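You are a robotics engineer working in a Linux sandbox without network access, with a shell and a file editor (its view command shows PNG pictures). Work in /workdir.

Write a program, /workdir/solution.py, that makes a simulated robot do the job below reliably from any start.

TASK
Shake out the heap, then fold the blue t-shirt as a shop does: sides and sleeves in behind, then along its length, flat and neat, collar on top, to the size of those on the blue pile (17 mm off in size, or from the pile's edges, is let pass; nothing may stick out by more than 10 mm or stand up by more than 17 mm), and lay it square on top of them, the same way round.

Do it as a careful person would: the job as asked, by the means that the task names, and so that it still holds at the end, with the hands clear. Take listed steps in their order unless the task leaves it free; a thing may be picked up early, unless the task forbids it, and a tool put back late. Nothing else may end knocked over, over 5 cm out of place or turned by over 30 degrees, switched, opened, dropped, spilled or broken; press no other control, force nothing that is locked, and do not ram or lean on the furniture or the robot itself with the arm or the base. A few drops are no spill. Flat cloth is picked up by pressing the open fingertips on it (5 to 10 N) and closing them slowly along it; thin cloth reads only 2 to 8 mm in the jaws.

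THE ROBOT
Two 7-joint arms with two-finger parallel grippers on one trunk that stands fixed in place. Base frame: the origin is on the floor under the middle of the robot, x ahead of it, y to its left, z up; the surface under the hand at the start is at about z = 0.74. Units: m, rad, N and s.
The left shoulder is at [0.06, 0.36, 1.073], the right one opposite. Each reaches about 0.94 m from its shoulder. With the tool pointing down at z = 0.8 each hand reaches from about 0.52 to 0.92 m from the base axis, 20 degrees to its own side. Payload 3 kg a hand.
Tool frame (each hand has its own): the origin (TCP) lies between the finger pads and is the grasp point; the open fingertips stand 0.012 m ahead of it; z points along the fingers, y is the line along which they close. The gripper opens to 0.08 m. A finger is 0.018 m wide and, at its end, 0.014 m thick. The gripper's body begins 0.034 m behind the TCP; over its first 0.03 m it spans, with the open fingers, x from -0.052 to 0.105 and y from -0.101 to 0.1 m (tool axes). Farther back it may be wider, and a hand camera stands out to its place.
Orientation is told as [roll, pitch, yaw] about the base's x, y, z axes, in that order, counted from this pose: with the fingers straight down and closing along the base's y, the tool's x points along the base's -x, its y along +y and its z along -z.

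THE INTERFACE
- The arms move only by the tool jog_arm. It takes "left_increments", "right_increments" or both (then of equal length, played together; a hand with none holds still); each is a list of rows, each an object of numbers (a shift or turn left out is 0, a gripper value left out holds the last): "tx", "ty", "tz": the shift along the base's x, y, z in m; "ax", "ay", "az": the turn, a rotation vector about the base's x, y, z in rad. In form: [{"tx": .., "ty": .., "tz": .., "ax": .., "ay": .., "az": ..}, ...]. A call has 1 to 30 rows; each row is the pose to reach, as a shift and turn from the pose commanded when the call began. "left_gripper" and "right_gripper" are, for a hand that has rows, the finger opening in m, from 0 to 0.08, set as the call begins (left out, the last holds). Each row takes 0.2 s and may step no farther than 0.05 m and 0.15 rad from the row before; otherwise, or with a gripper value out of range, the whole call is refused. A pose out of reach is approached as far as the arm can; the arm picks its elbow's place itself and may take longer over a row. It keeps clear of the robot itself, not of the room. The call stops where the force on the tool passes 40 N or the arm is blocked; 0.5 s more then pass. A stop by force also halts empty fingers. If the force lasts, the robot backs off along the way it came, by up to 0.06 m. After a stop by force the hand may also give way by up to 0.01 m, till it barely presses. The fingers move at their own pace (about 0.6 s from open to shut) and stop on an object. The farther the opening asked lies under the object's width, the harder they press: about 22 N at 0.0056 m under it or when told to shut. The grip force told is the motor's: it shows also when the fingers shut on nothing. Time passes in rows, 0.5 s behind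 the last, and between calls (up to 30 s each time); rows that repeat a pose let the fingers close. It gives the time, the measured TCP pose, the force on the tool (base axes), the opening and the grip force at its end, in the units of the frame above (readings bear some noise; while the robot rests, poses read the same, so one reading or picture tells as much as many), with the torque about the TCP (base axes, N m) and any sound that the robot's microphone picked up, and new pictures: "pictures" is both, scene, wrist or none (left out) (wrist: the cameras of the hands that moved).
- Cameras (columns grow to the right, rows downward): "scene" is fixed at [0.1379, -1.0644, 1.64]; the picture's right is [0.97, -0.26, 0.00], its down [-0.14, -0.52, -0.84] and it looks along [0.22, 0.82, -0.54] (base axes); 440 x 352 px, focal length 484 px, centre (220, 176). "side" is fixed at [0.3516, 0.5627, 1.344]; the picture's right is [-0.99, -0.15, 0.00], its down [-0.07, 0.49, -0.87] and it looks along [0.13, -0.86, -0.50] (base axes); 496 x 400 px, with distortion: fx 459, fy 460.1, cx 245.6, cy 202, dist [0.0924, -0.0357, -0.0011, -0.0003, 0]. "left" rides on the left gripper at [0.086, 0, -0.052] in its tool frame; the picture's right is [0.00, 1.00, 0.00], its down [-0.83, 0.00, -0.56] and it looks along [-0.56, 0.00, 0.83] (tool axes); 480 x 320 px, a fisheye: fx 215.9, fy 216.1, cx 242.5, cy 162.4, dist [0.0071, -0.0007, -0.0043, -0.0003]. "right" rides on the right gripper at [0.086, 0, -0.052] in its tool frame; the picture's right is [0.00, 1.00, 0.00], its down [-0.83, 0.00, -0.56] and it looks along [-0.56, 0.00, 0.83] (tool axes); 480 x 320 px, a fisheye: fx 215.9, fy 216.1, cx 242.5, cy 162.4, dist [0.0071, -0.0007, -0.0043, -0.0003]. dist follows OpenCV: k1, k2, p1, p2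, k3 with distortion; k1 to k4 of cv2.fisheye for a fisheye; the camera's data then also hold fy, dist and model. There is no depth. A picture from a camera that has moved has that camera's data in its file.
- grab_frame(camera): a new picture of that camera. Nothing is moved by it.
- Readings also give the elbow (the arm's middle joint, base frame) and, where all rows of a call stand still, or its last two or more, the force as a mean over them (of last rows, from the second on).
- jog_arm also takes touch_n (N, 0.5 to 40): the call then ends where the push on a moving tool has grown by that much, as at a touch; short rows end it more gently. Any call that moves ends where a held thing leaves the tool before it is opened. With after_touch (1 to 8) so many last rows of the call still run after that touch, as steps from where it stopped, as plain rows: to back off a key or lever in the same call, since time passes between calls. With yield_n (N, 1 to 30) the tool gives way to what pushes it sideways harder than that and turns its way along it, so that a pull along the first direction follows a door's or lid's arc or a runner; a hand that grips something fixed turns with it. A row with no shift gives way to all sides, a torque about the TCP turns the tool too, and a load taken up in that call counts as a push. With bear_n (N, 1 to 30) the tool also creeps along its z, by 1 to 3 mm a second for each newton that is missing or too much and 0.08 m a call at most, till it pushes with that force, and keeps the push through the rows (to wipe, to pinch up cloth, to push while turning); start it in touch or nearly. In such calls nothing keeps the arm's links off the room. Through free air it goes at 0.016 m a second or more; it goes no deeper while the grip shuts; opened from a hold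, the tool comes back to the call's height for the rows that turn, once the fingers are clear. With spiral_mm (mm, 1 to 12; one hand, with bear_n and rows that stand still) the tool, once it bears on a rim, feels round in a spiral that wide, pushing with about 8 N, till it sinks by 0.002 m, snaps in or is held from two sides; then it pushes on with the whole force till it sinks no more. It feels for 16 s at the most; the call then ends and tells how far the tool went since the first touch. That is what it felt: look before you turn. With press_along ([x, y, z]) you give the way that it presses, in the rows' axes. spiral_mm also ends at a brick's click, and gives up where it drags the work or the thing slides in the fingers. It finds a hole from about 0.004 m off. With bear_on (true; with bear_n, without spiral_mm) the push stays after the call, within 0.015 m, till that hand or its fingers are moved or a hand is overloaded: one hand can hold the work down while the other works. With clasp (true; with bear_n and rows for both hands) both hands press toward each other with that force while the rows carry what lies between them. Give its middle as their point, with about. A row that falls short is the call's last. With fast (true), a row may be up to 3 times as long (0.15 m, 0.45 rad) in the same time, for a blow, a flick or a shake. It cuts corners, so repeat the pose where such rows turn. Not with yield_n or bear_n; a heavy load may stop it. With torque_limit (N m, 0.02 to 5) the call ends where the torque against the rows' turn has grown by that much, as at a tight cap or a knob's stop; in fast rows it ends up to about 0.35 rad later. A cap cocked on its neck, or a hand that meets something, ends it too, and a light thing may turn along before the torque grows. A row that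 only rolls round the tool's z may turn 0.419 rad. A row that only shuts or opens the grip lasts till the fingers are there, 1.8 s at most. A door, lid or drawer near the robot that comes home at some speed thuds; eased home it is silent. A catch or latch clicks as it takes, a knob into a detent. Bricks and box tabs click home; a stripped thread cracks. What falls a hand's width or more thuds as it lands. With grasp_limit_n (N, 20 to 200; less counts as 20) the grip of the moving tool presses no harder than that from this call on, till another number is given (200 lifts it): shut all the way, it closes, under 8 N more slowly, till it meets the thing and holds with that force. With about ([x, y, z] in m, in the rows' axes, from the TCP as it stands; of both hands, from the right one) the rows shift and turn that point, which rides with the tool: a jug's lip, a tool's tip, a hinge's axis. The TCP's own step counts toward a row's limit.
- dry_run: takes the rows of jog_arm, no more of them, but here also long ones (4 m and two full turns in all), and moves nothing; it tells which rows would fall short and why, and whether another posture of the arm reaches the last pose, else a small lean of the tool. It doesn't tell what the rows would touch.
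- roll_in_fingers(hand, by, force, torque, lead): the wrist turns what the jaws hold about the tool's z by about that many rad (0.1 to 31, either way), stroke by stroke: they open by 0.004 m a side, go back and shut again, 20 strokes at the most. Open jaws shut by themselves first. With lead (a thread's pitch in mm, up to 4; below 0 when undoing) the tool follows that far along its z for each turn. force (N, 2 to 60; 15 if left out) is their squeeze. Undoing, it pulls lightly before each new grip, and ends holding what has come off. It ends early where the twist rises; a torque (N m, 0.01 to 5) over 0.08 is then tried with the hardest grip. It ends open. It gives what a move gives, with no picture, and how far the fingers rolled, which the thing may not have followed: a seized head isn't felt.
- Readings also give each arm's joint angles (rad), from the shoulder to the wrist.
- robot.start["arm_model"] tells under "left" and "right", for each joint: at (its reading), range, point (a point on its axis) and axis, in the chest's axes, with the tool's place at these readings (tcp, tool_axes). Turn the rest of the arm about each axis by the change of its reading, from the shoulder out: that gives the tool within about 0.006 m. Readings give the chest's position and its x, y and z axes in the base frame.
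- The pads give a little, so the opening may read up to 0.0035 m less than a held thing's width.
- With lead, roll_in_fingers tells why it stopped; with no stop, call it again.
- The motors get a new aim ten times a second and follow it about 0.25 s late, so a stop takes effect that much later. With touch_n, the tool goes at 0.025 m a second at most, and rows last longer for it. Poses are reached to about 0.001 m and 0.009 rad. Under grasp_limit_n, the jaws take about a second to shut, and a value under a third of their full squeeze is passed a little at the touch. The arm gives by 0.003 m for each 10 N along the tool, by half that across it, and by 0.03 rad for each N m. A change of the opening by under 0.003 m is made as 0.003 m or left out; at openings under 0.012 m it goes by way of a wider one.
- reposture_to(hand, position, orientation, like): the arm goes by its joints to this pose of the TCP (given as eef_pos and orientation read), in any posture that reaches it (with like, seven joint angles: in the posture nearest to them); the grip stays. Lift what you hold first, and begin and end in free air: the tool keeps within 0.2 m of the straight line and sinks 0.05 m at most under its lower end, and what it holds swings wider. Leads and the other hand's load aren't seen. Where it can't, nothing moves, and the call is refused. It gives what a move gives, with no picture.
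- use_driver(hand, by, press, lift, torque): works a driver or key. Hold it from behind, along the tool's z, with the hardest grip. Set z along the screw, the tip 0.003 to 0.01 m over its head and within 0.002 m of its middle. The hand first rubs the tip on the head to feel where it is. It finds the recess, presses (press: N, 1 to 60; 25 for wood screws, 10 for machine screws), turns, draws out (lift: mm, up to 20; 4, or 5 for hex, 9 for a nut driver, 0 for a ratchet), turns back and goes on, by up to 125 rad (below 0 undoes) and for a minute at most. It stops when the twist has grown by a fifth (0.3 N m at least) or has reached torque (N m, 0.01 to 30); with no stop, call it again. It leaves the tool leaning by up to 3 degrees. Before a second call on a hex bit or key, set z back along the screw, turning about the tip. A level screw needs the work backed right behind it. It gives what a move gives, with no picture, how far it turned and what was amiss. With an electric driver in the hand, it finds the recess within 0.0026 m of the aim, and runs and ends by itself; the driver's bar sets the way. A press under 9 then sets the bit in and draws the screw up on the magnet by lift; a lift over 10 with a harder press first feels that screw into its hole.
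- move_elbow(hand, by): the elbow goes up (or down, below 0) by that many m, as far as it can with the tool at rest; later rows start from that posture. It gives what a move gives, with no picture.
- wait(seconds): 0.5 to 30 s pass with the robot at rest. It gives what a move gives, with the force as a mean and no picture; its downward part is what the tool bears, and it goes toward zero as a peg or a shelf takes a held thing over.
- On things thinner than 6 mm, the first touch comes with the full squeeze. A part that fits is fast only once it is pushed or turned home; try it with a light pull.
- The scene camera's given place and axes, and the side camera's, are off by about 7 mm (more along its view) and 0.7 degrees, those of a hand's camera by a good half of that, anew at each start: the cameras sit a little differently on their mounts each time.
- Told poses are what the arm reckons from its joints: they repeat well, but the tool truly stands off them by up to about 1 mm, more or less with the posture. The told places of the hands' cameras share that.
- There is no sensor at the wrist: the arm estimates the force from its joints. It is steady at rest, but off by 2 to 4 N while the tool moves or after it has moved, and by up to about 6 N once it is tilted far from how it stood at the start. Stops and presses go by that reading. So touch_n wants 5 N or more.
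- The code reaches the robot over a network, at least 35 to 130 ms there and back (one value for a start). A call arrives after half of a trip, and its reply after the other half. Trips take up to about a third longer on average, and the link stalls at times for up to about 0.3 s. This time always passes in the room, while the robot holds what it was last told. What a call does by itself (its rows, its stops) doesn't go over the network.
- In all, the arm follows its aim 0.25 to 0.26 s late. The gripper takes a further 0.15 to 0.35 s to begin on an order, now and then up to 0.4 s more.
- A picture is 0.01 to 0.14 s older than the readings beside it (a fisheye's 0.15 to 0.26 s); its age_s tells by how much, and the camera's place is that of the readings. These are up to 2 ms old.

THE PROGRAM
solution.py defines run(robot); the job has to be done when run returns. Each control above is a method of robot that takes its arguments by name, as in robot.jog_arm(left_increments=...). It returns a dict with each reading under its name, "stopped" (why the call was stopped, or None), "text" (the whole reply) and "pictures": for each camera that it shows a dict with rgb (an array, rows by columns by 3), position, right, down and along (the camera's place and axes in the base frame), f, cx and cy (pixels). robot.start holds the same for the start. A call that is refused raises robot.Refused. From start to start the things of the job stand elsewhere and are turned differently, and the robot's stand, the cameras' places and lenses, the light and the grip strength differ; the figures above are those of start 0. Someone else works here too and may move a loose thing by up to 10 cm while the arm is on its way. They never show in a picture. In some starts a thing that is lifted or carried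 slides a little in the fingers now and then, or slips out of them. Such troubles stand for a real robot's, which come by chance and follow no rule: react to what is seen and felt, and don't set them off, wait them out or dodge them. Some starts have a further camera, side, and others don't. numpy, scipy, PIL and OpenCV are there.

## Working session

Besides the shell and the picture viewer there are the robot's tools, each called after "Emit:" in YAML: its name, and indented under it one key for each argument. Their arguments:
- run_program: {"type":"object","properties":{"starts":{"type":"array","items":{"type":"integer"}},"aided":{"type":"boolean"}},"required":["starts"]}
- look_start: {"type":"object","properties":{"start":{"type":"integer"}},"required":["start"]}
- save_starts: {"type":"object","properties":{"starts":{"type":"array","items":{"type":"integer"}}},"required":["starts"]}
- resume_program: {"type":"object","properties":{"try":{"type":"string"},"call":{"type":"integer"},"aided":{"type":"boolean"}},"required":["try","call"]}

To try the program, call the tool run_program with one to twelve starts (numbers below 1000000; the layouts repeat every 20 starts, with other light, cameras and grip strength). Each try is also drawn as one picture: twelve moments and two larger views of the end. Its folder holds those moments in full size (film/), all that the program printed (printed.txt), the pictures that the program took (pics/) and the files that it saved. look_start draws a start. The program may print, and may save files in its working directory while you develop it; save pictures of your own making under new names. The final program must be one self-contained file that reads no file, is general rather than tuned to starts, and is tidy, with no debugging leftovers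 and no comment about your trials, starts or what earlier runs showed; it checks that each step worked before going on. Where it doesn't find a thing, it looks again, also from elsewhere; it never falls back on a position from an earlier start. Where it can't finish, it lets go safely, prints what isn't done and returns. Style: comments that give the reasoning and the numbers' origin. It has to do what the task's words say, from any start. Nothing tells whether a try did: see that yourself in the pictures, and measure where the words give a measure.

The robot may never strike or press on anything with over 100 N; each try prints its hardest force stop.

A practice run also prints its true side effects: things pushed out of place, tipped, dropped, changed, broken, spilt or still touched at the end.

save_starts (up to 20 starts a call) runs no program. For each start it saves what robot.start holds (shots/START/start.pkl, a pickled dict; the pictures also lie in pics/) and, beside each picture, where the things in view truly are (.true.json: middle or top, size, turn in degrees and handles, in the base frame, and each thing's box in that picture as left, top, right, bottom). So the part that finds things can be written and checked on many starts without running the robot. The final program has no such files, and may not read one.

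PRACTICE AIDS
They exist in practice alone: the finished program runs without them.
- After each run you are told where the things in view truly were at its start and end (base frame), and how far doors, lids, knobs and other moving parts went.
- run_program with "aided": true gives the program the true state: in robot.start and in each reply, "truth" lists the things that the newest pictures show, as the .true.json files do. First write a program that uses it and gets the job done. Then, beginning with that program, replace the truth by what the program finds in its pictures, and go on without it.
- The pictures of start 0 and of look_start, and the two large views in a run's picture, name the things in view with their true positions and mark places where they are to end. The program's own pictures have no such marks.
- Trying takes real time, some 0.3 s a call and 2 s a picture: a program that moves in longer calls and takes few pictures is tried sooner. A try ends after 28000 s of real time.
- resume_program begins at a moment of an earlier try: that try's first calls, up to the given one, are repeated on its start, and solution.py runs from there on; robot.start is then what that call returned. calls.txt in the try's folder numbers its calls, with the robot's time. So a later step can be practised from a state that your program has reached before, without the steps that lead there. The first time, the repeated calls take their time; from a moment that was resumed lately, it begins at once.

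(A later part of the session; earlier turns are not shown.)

```bash
cd /workdir; wc -l src/*.py; cat src/a_arms.py
```

```text
  236 src/a_arms.py
  268 src/b_eyes.py
  130 src/c_shape.py
  693 src/d_job.py
 1327 total
"""Shakes out a heaped t-shirt, folds it as a shop does and lays it on the pile of folded ones.

1. The pile is measured with the hand cameras; it gives the size to fold to.
2. The shirt is shaken and hung by its corners till it lies open and face down.
3. Each side with its sleeve is folded onto the back, then the collar half over the hem half.
4. Both hands lift the packet by its fold and lay it on the pile.
Each step is checked, by the jaws' opening or in pictures. Lengths are in m, angles in rad.
"""
import itertools
from contextlib import suppress

import cv2
import numpy as np
from scipy.ndimage import map_coordinates
from scipy.optimize import least_squares
from scipy.spatial.transform import Rotation

HANDS = ("left", "right")
SIDE = {"left": 1, "right": -1}
OTHER = {"left": "right", "right": "left"}
QUARTER = np.pi / 2
TABLE = 0.74                                # height of the work top, from the task
SHOULDER = np.array([0.06, 0.36, 1.073])    # the left one, from the task


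class Setback(Exception):
    """A step did not work out; the job goes on from a fresh look at the table."""


class GiveUp(Exception):
    """The job cannot be finished."""


def unit(vector):
    return np.asarray(vector, float) / np.linalg.norm(vector)


def heading(angle):
    return np.array([np.cos(angle), np.sin(angle)])


def bearing(vector):
    return float(np.arctan2(vector[1], vector[0]))


def leftward(vector):
    return np.array([-vector[1], vector[0]])


def wrap(angle):
    return (angle + np.pi) % (2 * np.pi) - np.pi


# ---------------------------------------------------------------------------------- hand poses
# A pose is [x, y, z, yaw, lean x, lean y]. At yaw 0 the jaws close along y and the camera sits on
# the robot's side of the hand; the lean tips the fingers from straight down toward that direction.
# Such poses can be blended linearly, and the wrist then turns the way that its joint allows.

FINGERS_DOWN = np.diag([-1.0, 1.0, -1.0])
# The last joint runs from -3.65 to 2.08 rad (arm_model). As yaw, counted from the arm's own
# direction and positive where the camera swings outward, that is this range, less 0.25 each side.
WRIST_RANGE = (-1.83, 3.40)
NEAREST, FARTHEST = 0.18, 0.685     # the wrist's distance from the shoulder, within the elbow's range
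# Points on the underside of the gripper's body and of its camera, in tool axes (from the task).
HAND_UNDERSIDE = np.array([[x, y, -0.034] for x in (-0.052, -0.01, 0.035) for y in np.linspace(-0.101, 0.101, 11)]
                          + [[x, y, -0.034] for x in (0.055, 0.075, 0.095, 0.115) for y in (-0.03, 0, 0.03)])


def pose_at(xy, z, yaw=0.0, lean=(0.0, 0.0)):
    return np.array([xy[0], xy[1], z, yaw, lean[0], lean[1]], float)


def tipping(lean):
    return Rotation.from_rotvec([lean[1], -lean[0], 0.0])


def attitude(pose):
    return (tipping(pose[4:]) * Rotation.from_rotvec([0, 0, pose[3]])).as_matrix() @ FINGERS_DOWN


def from_shoulder(hand, xy):
    return np.asarray(xy[:2]) - SHOULDER[:2] * [1, SIDE[hand]]


def wrist_turn(hand, xy, yaw):
    return -SIDE[hand] * (yaw - bearing(from_shoulder(hand, xy)))


def unwound(hand, xy, yaw):
    """The same yaw, plus the whole turns that bring it nearest to the middle of the wrist's range."""
    offset = wrist_turn(hand, xy, yaw) - np.mean(WRIST_RANGE)
    return yaw - SIDE[hand] * (wrap(offset) - offset)


def wrist_limited(hand, xy, yaw):
    turn = wrist_turn(hand, xy, yaw)
    return yaw - SIDE[hand] * (np.clip(turn, *WRIST_RANGE) - turn)


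def wrist_distance(hand, pose):
    """Shoulder to wrist centre, which lies 0.207 m behind the TCP and 0.088 m inward (arm_model)."""
    fingers = attitude(pose)[:, 2]
    flange = pose[:3] - 0.207 * fingers - SHOULDER * [1, SIDE[hand], 1]
    return np.linalg.norm(flange - 0.088 * unit(flange - (flange @ fingers) * fingers))


def within_reach(hand, pose):
    """The pose, leaned just enough to keep the wrist where the elbow's range lets it go."""
    pose = pose.copy()
    outward = unit(from_shoulder(hand, pose))
    for _ in range(45):
        distance = wrist_distance(hand, pose)
        if NEAREST <= distance <= FARTHEST:
            break
        pose[4:] += 0.015 * outward * (1 if distance > 0.5 else -1)
    return pose


def hands_gap(first, second):
    """The least distance, seen from above, between the bodies of two hands in these poses."""
    first, second = ((pose[:3] + HAND_UNDERSIDE @ attitude(pose).T)[:, :2] for pose in (first, second))
    return np.linalg.norm(first[:, None] - second, axis=-1).min()


def arms_gap(places):
    """How far, seen from above, the nearer hand stays on its own side of the arm that reaches past it."""
    gaps = [np.inf]
    for hand in HANDS:
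        arm = unit(from_shoulder(OTHER[hand], places[OTHER[hand]]))
        offset = places[hand][:2] - places[OTHER[hand]][:2]
        if offset @ arm < 0:
            gaps.append(SIDE[hand] * offset @ leftward(arm))
    return min(gaps)


class Arms:
    """Moves the hands through poses, and raises Setback where they do not get there."""

    def __init__(self, robot):
        self.robot = robot
        self.state = dict(robot.start)

    def call(self, name, **arguments):
        try:
            reply = getattr(self.robot, name)(**arguments)
        except self.robot.Refused as refusal:
            raise Setback(f"{name} was refused: {refusal}") from refusal
        self.state.update(reply)
        return reply

    def attitude(self, hand):
        return Rotation.from_euler("xyz", self.state[hand + "_orientation"]).as_matrix() @ FINGERS_DOWN

    def pose(self, hand):
        position, axes = self.state[hand + "_eef_pos"], self.attitude(hand)
        lean = axes[:2, 2] / np.sinc(np.arccos(np.clip(-axes[2, 2], -1, 1)) / np.pi)
        yaw = bearing(-tipping(lean).inv().apply(axes[:, 0]))
        return pose_at(position, position[2], unwound(hand, position, yaw), lean)

    def holds(self, hand):
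        # Empty jaws shut to 0.5 mm or less; cloth keeps them 2 mm or more apart.
        return 0.001 < self.state[hand + "_width"] < 0.025

    def rows(self, hand, poses):
        start, axes = self.pose(hand)[:3], self.attitude(hand)
        steps = [np.r_[pose[:3] - start, Rotation.from_matrix(attitude(pose) @ axes.T).as_rotvec()]
                 for pose in poses]
        return [dict(zip(("tx", "ty", "tz", "ax", "ay", "az"), step.tolist())) for step in steps]

    def follow(self, paths, opening=None, **options):
        """Plays equally long lists of poses, one for each hand that moves."""
        paths = {hand: [within_reach(hand, pose) for pose in path] for hand, path in paths.items()}
        count, done = len(next(iter(paths.values()))), 0
        while done < count:
            # A call takes 30 rows, and its rotation vectors have to stay short of half a turn.
            end = done + 1
            while end < min(count, done + 30) and all(
                    abs(path[end][3] - path[done][3]) < 2.3 for path in paths.values()):
                end += 1
            arguments = {hand + "_increments": self.rows(hand, path[done:end]) for hand, path in paths.items()}
            if opening is not None:
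                arguments.update({hand + "_gripper": opening for hand in paths})
            reply = self.call("jog_arm", **arguments, **options)
            if reply["stopped"]:
                if "touch_n" in options and all(self.holds(hand) for hand in paths):
                    return
                raise Setback(f"a move was stopped: {reply['stopped']}")
            for hand, path in paths.items():
                if "bear_n" not in options and np.linalg.norm(self.pose(hand)[:3] - path[end - 1][:3]) > 0.015:
                    raise Setback(f"the {hand} arm fell short")
            done = end

    def line(self, goals, step=0.04, turn=0.12, start=None):
        """Straight paths to the goal poses, in rows no longer than step (m) and turn (rad)."""
        start = start or {hand: self.pose(hand) for hand in goals}
        changes = {hand: within_reach(hand, goal) - start[hand] for hand, goal in goals.items()}
        count = int(max(1, *(np.ceil(max(np.linalg.norm(change[:3]) / step, np.linalg.norm(change[3:]) / turn))
                             for change in changes.values())))
        return {hand: [start[hand] + change * (row + 1) / count for row in range(count)]
                for hand, change in changes.items()}

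    def move(self, *waypoints, step=0.04, turn=0.12, rest=0, opening=None, **options):
        """Goes through the waypoints (each a dict of hand: pose) without a halt, then rests some rows."""
        paths = {hand: [self.pose(hand)] for hand in waypoints[0]}
        for goals in waypoints:
            leg = self.line(goals, step, turn, {hand: path[-1] for hand, path in paths.items()})
            paths = {hand: path + leg[hand] for hand, path in paths.items()}
        self.follow({hand: path[1:] + path[-1:] * rest for hand, path in paths.items()}, opening, **options)

    def dash(self, *waypoints, **options):
        """A quick move of empty hands through free air."""
        self.move(*waypoints, step=0.09, turn=0.3, fast=True, **options)

    def shifted(self, hands, shift):
        return {hand: self.pose(hand) + np.r_[shift, 0, 0, 0] for hand in hands}

    def level(self, hands, z):
        return {hand: np.r_[self.pose(hand)[:2], z, self.pose(hand)[3:]] for hand in hands}

    def stay(self, hands, **options):
        self.follow({hand: [self.pose(hand)] for hand in hands}, **options)

    def straighten_elbow(self, hand, always=False):
        """Over many moves the elbow creeps sideways; this puts it back upright, with the hand in place."""
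        joints = self.state[hand + "_joint angles"]
        if not always and abs(joints[2]) < 0.35 and abs(joints[4]) < 0.8:
            return
        pose = self.pose(hand)
        swing = -SIDE[hand] * bearing(from_shoulder(hand, pose))
        upright = [swing, 0.1, 0.0, 1.7, 0.0, 1.6, -wrist_turn(hand, pose, pose[3])]
        try:
            self.call("reposture_to", hand=hand, position=list(self.state[hand + "_eef_pos"]),
                      orientation=list(self.state[hand + "_orientation"]), like=[float(a) for a in upright])
        except Setback:
            pass    # nothing has moved, and the present posture still works
```

```bash
cd /workdir; cat src/b_eyes.py
```

```text
# ------------------------------------------------------------------------------------- pictures
# Pictures of the hand cameras are redrawn as maps: the view from straight above onto a level
# plane. A map's rows run along x and its columns along y.

CELL = 0.002    # about one camera pixel from half a metre up
MAP_ORIGIN = np.array([0.12, -0.72])
MAP_XY = MAP_ORIGIN + CELL * np.stack(np.indices((470, 630)), axis=-1)
CAMERA_ON_HAND = np.array([0.086, 0.0, -0.052])     # from the task, in tool axes
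CAMERA_SLANT = np.arctan2(0.56, 0.83)               # it looks toward the fingers by this angle
FINGER_ROW = 0.66                                   # share of the picture's rows above the fingers


def camera_over(xy, z, yaw=0.0, tilt=0.25):
    """The hand pose that puts its camera at this place, looking down and ahead by tilt."""
    pose = pose_at(xy, z, yaw, (tilt - CAMERA_SLANT) * heading(yaw))
    pose[:3] -= attitude(pose) @ CAMERA_ON_HAND
    return pose


def project(picture, points, error):
    """Pixels of base-frame points; error is the mount's shift and turn, in the camera's axes."""
    axes = np.array([picture["right"], picture["down"], picture["along"]])
    local = ((points - picture["position"]) @ axes.T - error[:3]) @ Rotation.from_rotvec(error[3:]).as_matrix()
    radius = np.hypot(local[..., 0], local[..., 1]) + 1e-12
    angle = np.arctan2(radius, local[..., 2])
    scale = angle * np.polyval([*picture["dist"][::-1], 1], angle ** 2) / radius
    return local[..., :2] * scale[..., None] * [picture["f"], picture["fy"]] + [picture["cx"], picture["cy"]]


def disc(diameter):
    size = 2 * int(round(diameter / CELL / 2)) + 1
    return cv2.getStructuringElement(cv2.MORPH_ELLIPSE, (size, size))


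def morph(mask, operation, diameter):
    return cv2.morphologyEx(mask.astype(np.uint8), operation, disc(diameter)) > 0


def grown(mask, margin):
    return clearance(mask) <= margin


def clearance(mask):
    """For each cell, the distance to the nearest cell of the mask."""
    return CELL * cv2.distanceTransform((~mask).astype(np.uint8), cv2.DIST_L2, cv2.DIST_MASK_PRECISE)


def area(mask):
    return mask.sum() * CELL ** 2


def blobs(mask, least_area):
    """The connected parts of a mask that cover least_area (m^2) or more, largest first."""
    _, labels, stats, _ = cv2.connectedComponentsWithStats(mask.astype(np.uint8))
    areas = stats[1:, cv2.CC_STAT_AREA] * CELL ** 2
    return [labels == index + 1 for index in np.argsort(-areas) if areas[index] >= least_area]


def outline(mask):
    """Base-frame points round the largest part of a mask, counter-clockwise from above."""
    contours, _ = cv2.findContours(mask.astype(np.uint8), cv2.RETR_EXTERNAL, cv2.CHAIN_APPROX_NONE)
    return MAP_ORIGIN + CELL * max(contours, key=cv2.contourArea)[:, 0, ::-1]


def polygon_mask(corners):
    cells = np.round((np.asarray(corners) - MAP_ORIGIN)[:, ::-1] / CELL * 16).astype(np.int32)
    return cv2.fillPoly(np.zeros(MAP_XY.shape[:2], np.uint8), [cells], 1, shift=4) > 0


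def hull_mask(points):
    return polygon_mask(cv2.convexHull(np.asarray(points, np.float32))[:, 0])


def sample(layer, points):
    cells = np.round((np.asarray(points) - MAP_ORIGIN) / CELL).astype(int)
    cells = np.clip(cells, 0, np.array(layer.shape[:2]) - 1)
    return layer[cells[..., 0], cells[..., 1]]


class View:
    """One picture as a map at height z, sorted into blue cloth, its white print and bare wood."""

    def __init__(self, picture, error, z):
        self.eye, self.z = np.asarray(picture["position"]), z
        pixels = project(picture, np.dstack([MAP_XY, np.full(MAP_XY.shape[:2], z)]), error).astype(np.float32)
        height, width = picture["rgb"].shape[:2]
        off_centre = np.linalg.norm(pixels - [picture["cx"], picture["cy"]], axis=-1)
        # The fisheye's image circle is as wide as the picture, and dark at its rim.
        self.seen = (pixels[..., 1] > 1) & (pixels[..., 1] < FINGER_ROW * height) & (off_centre < 0.46 * width)
        colour = cv2.remap(picture["rgb"].astype(np.float32), pixels, None, cv2.INTER_LINEAR)
        self.colour = cv2.GaussianBlur(colour, (0, 0), 0.6) + 1
        red, green, blue = np.moveaxis(self.colour, -1, 0)

        # These ratios do not depend on the light's strength. Blueness is about 0.5 on the cloth,
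        # -0.4 on wood and near 0 on anything white or grey; the share of green tells wood from
        # red or yellow things, and the cloth from teal ones.
        blueness = (blue - red) / (blue + red)
        hue = (green - blue) / np.maximum(red - blue, 1)
        warm = self.seen & (blueness < -0.15)
        wood_blueness, wood_hue = (np.median(blueness[warm]), np.median(hue[warm])) if warm.any() else (-0.4, 0.55)
        self.wood = self.seen & (np.abs(blueness / wood_blueness - 1.1) < 0.5) & (np.abs(hue - wood_hue) < 0.22)
        bluish = self.seen & (blue > 1.15 * green)
        core = morph(bluish & (blueness > 0.22), cv2.MORPH_OPEN, 0.006)
        core |= bluish & (blueness > 0.12) & grown(core, 0.04)     # seen aslant, the cloth has a pale sheen
        # Where blue is nearly level with red, a blurred edge is half cloth and half wood.
        blue_cloth = self.seen & grown(core, 0.004) & (blueness > -0.05)

        # The print is what is neither blue nor wood within the cloth's hull, an emblem's radius
        # deep at most; it lies on the outline where a fold crosses it.
        inner, self.cloth = np.zeros_like(core), np.zeros_like(core)
        for blob in blobs(blue_cloth, 0.002):      # anything smaller is some other blue thing
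            inner |= hull_mask(outline(blob)) & grown(blob, 0.05)
            self.cloth |= blob
        inner &= self.seen & ~grown(morph(self.wood, cv2.MORPH_OPEN, 0.008), 0.003)
        self.cloth |= inner
        # The print reflects about four times as much red as the cloth; its edge lies halfway.
        self.white = inner & (red > 2.5 * np.median(red[core])) if core.any() else inner

    def shadow_of(self, corners, top):
        """The cells that a block with this footprint, from the table up to top, covers in the map."""
        scales = [(self.eye[2] - self.z) / (self.eye[2] - z) for z in (TABLE, top)]
        return hull_mask(np.vstack([self.eye[:2] + (corners - self.eye[:2]) * scale for scale in scales]))

    def raised(self, mask, height):
        """Where the cells of a mask lie if what they show stands this much higher than the map."""
        scale = 1 - height / (self.eye[2] - self.z)
        row, column = (1 - scale) * (self.eye[:2] - MAP_ORIGIN) / CELL
        shrink = np.array([[scale, 0, column], [0, scale, row]])
        return cv2.warpAffine(mask.astype(np.uint8), shrink, mask.shape[::-1], flags=cv2.INTER_NEAREST) > 0

    def emblem_near(self, place, within):
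        """The middle of the whole, round emblem that lies nearest to place, or None."""
        found = []
        for blob in blobs(morph(self.white, cv2.MORPH_OPEN, 0.04), 0.004):    # the opening drops the lettering
            rim = outline(blob)
            middle = MAP_XY[polygon_mask(rim)].mean(axis=0)
            radii = np.linalg.norm(rim - middle, axis=1)
            if radii.std() < 0.07 * radii.mean() and self.seen[grown(blob, 0.006)].all():
                found.append((np.linalg.norm(middle - place), tuple(middle)))
        return np.array(min(found)[1]) if found and min(found)[0] < within else None


class Frame:
    """A place and a direction on the table: v runs along a shirt toward its collar, u to v's left."""

    def __init__(self, origin, along):
        self.origin, self.along = np.asarray(origin, float), unit(along)
        self.across = leftward(self.along)

    def at(self, u, v):
        return self.origin + np.multiply.outer(u, self.across) + np.multiply.outer(v, self.along)

    def local(self, points):
        offset = np.asarray(points) - self.origin
        return offset @ self.across, offset @ self.along


class Pile(Frame):
    """The top shirt of the pile, measured in a view from above; the origin is its middle."""

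    def __init__(self, view, emblem):
        offset = MAP_XY - emblem
        distance = np.linalg.norm(offset, axis=-1)
        blob = next(part for part in blobs(view.cloth & (distance < 0.19), 0) if sample(part, emblem))
        rim = outline(blob)
        gap = np.minimum(clearance(blob ^ morph(blob, cv2.MORPH_ERODE, 0.004)), 0.006)

        # A folded shirt is its own mirror image, and the cap on the gaps discounts a heap that touches it.
        def lopsidedness(frame):
            u, v = frame.local(rim)
            return sample(gap, frame.at(-u, v)).mean()
        axis = min((Frame(emblem + shift * leftward(heading(angle)), heading(angle))
                    for angle in np.radians(np.arange(0, 180, 0.5)) for shift in (-0.002, 0, 0.002)),
                   key=lopsidedness)
        # The lettering lies under the emblem, on the side away from the collar.
        lettering = view.white & blob & (distance > 0.055) & (distance < 0.09)
        if lettering.any() and offset[lettering].mean(axis=0) @ axis.along > 0:
            axis = Frame(axis.origin, -axis.along)

        u, v = axis.local(rim)
        flank = (np.abs(v - 0.03) < 0.07) & (np.abs(u) < 0.11)
        middle = np.abs(u) < 0.065
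        if not ((flank & (u > 0)).any() and (flank & (u < 0)).any()):
            raise Setback("the pile's sides are hidden")
        left, right = np.median(u[flank & (u > 0)]), np.median(u[flank & (u < 0)])
        fold, collar = np.median(v[middle & (v < 0)]), v[middle].max()
        super().__init__(axis.at((left + right) / 2, (fold + collar) / 2), axis.along)
        self.width, self.length, self.top, self.emblem = left - right, collar - fold, view.z, emblem

    def corners(self, margin=0.0):
        return self.at((self.width / 2 + margin) * np.array([1, -1, -1, 1]),
                       (self.length / 2 + margin) * np.array([1, 1, -1, -1]))


def shirt_in(views, pile):
    """The mask of the largest piece of cloth beside the pile, or None."""
    cloth = np.any([view.cloth & ~view.shadow_of(pile.corners(0.016), pile.top) for view in views], axis=0)
    # Raised cloth looks wider than it is; where any view shows wood, there is none.
    cloth &= ~np.any([grown(view.wood, 0.003) & ~view.cloth for view in views], axis=0)
    parts = blobs(morph(cloth, cv2.MORPH_OPEN, 0.004), 0.002)
    return polygon_mask(outline(parts[0])) if parts else None


class Table:
    """What lies where on the table, from several views at the table's height."""

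    THING = 0.085   # every other thing is taken to be this tall, as a basket or a small bottle is

    def __init__(self, views, pile, earlier=None):
        hidden = [view.shadow_of(pile.corners(0.016), pile.top) for view in views]
        self.shirt = shirt_in(views, pile)
        self.white = np.any([view.white & ~shadow for view, shadow in zip(views, hidden)], axis=0)
        self.whole = self.shirt is not None and np.any([view.seen for view in views], axis=0)[grown(self.shirt, 0.01)].all()

        if earlier is None:
            top = blobs(morph(np.any([view.wood for view in views], axis=0), cv2.MORPH_OPEN, 0.012), 0)[0]
            depth = top.sum(axis=0)
            free_run = top[:, depth > 0.9 * depth.max()]
            self.edge = MAP_ORIGIN[0] + CELL * np.median(free_run.argmax(axis=0))
            self.wall = MAP_ORIGIN[0] + CELL * (len(top) - 1 - np.median(free_run[::-1].argmax(axis=0)))
        else:
            self.edge, self.wall = earlier.edge, earlier.wall
        beyond = (MAP_XY[..., 0] < self.edge + 0.01) | (MAP_XY[..., 0] > self.wall - 0.02)

        # Each camera reports the things on its own side. A glint on the wood shows in one view
        # only, a real thing in all. What is seen may be a thing's foot or its head, so both count.
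        bare = [view.wood | grown(view.cloth, 0.006) | shadow for view, shadow in zip(views, hidden)]
        bare = [morph(open_, cv2.MORPH_CLOSE, 0.008) & view.seen for view, open_ in zip(views, bare)]
        never_bare = ~np.any(bare, axis=0)
        aside = [np.abs(MAP_XY[..., 1] - view.eye[1]) for view in views]
        found, known = np.zeros_like(beyond), np.zeros_like(beyond)
        for view, open_, distance in zip(views, bare, aside):
            own = view.seen & (distance < np.min(aside, axis=0) + 0.02)
            known |= own
            for part in blobs(own & ~open_ & ~beyond, 0.0001):
                if (part & never_bare).any():
                    found |= part | view.raised(part, self.THING)
        self.things = morph(found, cv2.MORPH_CLOSE, 0.04) | (~known & ~beyond & (earlier.things if earlier else True))

        on_pile = polygon_mask(pile.corners(0.016))
        self.height = np.select([MAP_XY[..., 0] > self.wall - 0.015, grown(self.things, 0.006), on_pile],
                                [1.0, self.THING, pile.top - TABLE + 0.004], 0.0)
        self.hand_room = clearance(self.height >= self.THING)
        self.cloth_room = clearance(self.things | beyond | on_pile)

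    def has_room_for(self, pose, opening):
        """Whether a hand in this pose stays off the things, the pile and the wall."""
        axes = attitude(pose)
        underside = pose[:3] + HAND_UNDERSIDE @ axes.T
        fingers = pose[:2] + np.outer([-1, 0, 1], axes[:2, 1]) * (opening / 2 + 0.014)
        return bool(np.all(underside[:, 2] - TABLE >= np.maximum(sample(self.height, underside[:, :2]), 0.012))
                    and np.all(pose[2] - TABLE >= sample(self.height, fingers)))

    def best_place(self, places, shape):
        """The frame among places that leaves most room round a shape.

        Each row of shape is (u, v, room): a point of the cloth, and the room that a hand needs
        there to pinch it later (0 if none has to).
        """
        u, v, room = np.transpose(shape)

        def margin(place):
            points = place.at(u, v)
            spare = np.minimum(sample(self.cloth_room, points), sample(self.hand_room, points) - room)
            return np.sort(np.minimum(spare, 0.04))[:4] @ [1, 0.3, 0.1, 0.1]
        return max(places, key=margin)
```

```bash
cd /workdir; cat src/c_shape.py
```

```text
# ----------------------------------------------------------------------------- the shirt's shape
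# One half of the flat shirt's outline as (u, v) from the middle of its hem, measured in pictures:
# hem corner, armpit, the two ends of the cuff, shoulder, collar tip and neck.
HALF_SHIRT = np.array([(0.157, 0.0), (0.16, 0.255), (0.205, 0.255), (0.24, 0.335),
                       (0.135, 0.385), (0.052, 0.43), (0.0, 0.42)])
SHIRT = np.vstack([HALF_SHIRT, HALF_SHIRT[-2::-1] * [-1, 1]])
HEM_CORNER, ARMPIT, CUFF_LOW, CUFF_TIP, SHOULDER_TOP, COLLAR_TIP, NECK = HALF_SHIRT
STATIONS = np.arange(0.03, 0.39, 0.02)      # the v at which the folded sides are measured
COLLAR_HALF = STATIONS > 0.2                # those of the half that ends on top


def just_inside(mask, tip, radius=0.028):
    """Where to pinch a tip of the cloth: about 12 mm in from both edges of a square corner."""
    return MAP_XY[mask & (np.linalg.norm(MAP_XY - tip, axis=-1) < radius)].mean(axis=0)


def farthest(points, direction):
    return points[np.argmax(points @ direction)]


def find_hem(shirt):
    """The hem's frame and its corners (left, right), if it lies open: a straight edge of its width
    with a square corner at each end, which no other edge of the shirt has."""
    rim = outline(shirt)
    tips = cv2.approxPolyDP(cv2.convexHull(rim.astype(np.float32)), 0.003, True)[:, 0]
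    best, best_score = None, 0
    for left in tips:
        for right in tips:
            half = np.linalg.norm(left - right) / 2
            if not 0.8 < half / HEM_CORNER[0] < 1.08:
                continue
            hem = Frame((left + right) / 2, leftward(right - left))
            across, along = np.linspace(-1, 1, 15), np.linspace(0.025, 0.12, 6)
            inside = sample(shirt, hem.at(*np.meshgrid(across * (half - 0.022), along))).mean(axis=0).min()
            beside = sample(shirt, hem.at(*np.meshgrid([-half - 0.035, half + 0.035], along))).mean()
            below = sample(shirt, hem.at(across * half, np.full(15, -0.02))).mean()
            score = inside - beside - below
            if score > 0.8 and score + half > best_score:
                best, best_score = (hem, left, right), score + half
    if best is None:
        return None
    hem, *corners = best
    left, right = (farthest(rim[np.linalg.norm(rim - corner, axis=1) < 0.04], side * hem.across - hem.along)
                   for side, corner in zip((1, -1), corners))
    return Frame((left + right) / 2, leftward(right - left)), left, right


def thick_part(shirt):
    """The shirt without its thin tips, which may stand up and are then seen out of place."""
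    return blobs(morph(shirt, cv2.MORPH_OPEN, 0.016), 0)[0]


def loose_corner_pairs(shirt, laid):
    """Pairs of corners to hang a shirt by that was laid down doubled, heading this way; the best first.

    Each pair is one end of the fold and the corner that lies farthest off the fold. If that is a
    cuff, the other cuff is the end over 0.41 m from it; a hem corner shares the hem with the nearer end.
    """
    body = thick_part(shirt)
    tips = cv2.approxPolyDP(cv2.convexHull(outline(body).astype(np.float32)), 0.003, True)[:, 0]
    ends = [farthest(tips, laid + side * leftward(laid)) for side in (1, -1)]
    depth = np.abs((tips - ends[0]) @ leftward(unit(ends[1] - ends[0])))
    # The share of cloth round a tip is 1/4 at a true corner and nears 1/2 along an edge.
    bluntness = np.array([shirt[np.linalg.norm(MAP_XY - tip, axis=-1) < 0.05].mean() for tip in tips])
    loose = tips[np.argmax(np.where(depth > 0.5 * depth.max(), depth - 0.6 * bluntness, -1))]
    nearer, farther = sorted(ends, key=lambda end: np.linalg.norm(end - loose))
    ends = (farther, nearer) if np.linalg.norm(farther - loose) > 0.41 else (nearer, farther)
    # A tip that lies against something can still be taken farther in.
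    return [(just_inside(body, end, radius), just_inside(body, loose)) for end in ends for radius in (0.028, 0.05, 0.07)
            if np.linalg.norm(end - loose) > 0.2]


def along_edges(corners):
    """Points 10 mm apart along a line of (u, v) corners."""
    return np.vstack([np.linspace(start, end, int(np.linalg.norm(end - start) / 0.01), endpoint=False)
                      for start, end in zip(corners, corners[1:])])


def firm_edges(folds):
    """The edges that lie in a known place whatever the sleeves do: hem, collar, shoulders and sides.

    folds has an entry for each side (1 or -1) that is being folded in: None, or once it is done its
    flank at the STATIONS.
    """
    points = []
    for side in (1, -1):
        reach = 0.09 if side in folds else HEM_CORNER[0]    # the folds come near half the pile's width
        hem = along_edges(np.array([(0, 0), (reach - 0.02, 0)]))
        top = along_edges(np.array([NECK, COLLAR_TIP, SHOULDER_TOP]))
        points += [hem * [side, 1], top[top[:, 0] < reach - 0.015] * [side, 1]]
        if side not in folds:
            points.append(along_edges(np.array([HEM_CORNER, ARMPIT - [0, 0.02]]))[2:] * [side, 1])
        elif folds[side] is not None:
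            points.append(np.c_[side * folds[side], STATIONS])
    return np.vstack(points)


def settle(shirt, frame, edges):
    """Shifts and turns a frame till these (u, v) points lie on the outline; also gives how far each is inside."""
    depth = clearance(~shirt) - clearance(shirt)
    depth -= np.sign(depth) * CELL / 2

    def moved(change):
        return Frame(frame.origin + change[:2], heading(bearing(frame.along) + change[2]))

    def misfit(change):
        return map_coordinates(depth, ((moved(change).at(*edges.T) - MAP_ORIGIN) / CELL).T, order=1, mode="nearest")
    # The light pull toward the given frame settles what the edges leave open.
    fit = least_squares(lambda change: np.r_[misfit(change - 1), 0.1 * (change - 1)], np.ones(3),
                        loss="soft_l1", f_scale=0.003, diff_step=1e-3)
    return moved(fit.x - 1), misfit(fit.x - 1)


def flank(shirt, frame, side, stations):
    """How far out to one side the shirt reaches at each of these v."""
    u, v = frame.local(outline(shirt))
    return np.array([np.max(side * u[np.abs(v - station) < 0.01], initial=0) for station in stations])


def sleeve_reach(shirt, frame, side):
    return flank(shirt, frame, side, np.arange(0.29, 0.37, 0.02)).max()


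def strip_axis(shirt, frame):
    """The frame on the middle line of a shirt with both sides folded in, and its two flanks at the stations."""
    offsets = (flank(shirt, frame, 1, STATIONS) - flank(shirt, frame, -1, STATIONS)) / 2
    slope, offset = np.polyfit(STATIONS, offsets, 1)
    axis = Frame(frame.at(offset, 0), frame.along + slope * frame.across)
    return axis, np.array([flank(shirt, axis, side, STATIONS) for side in (1, -1)])
```

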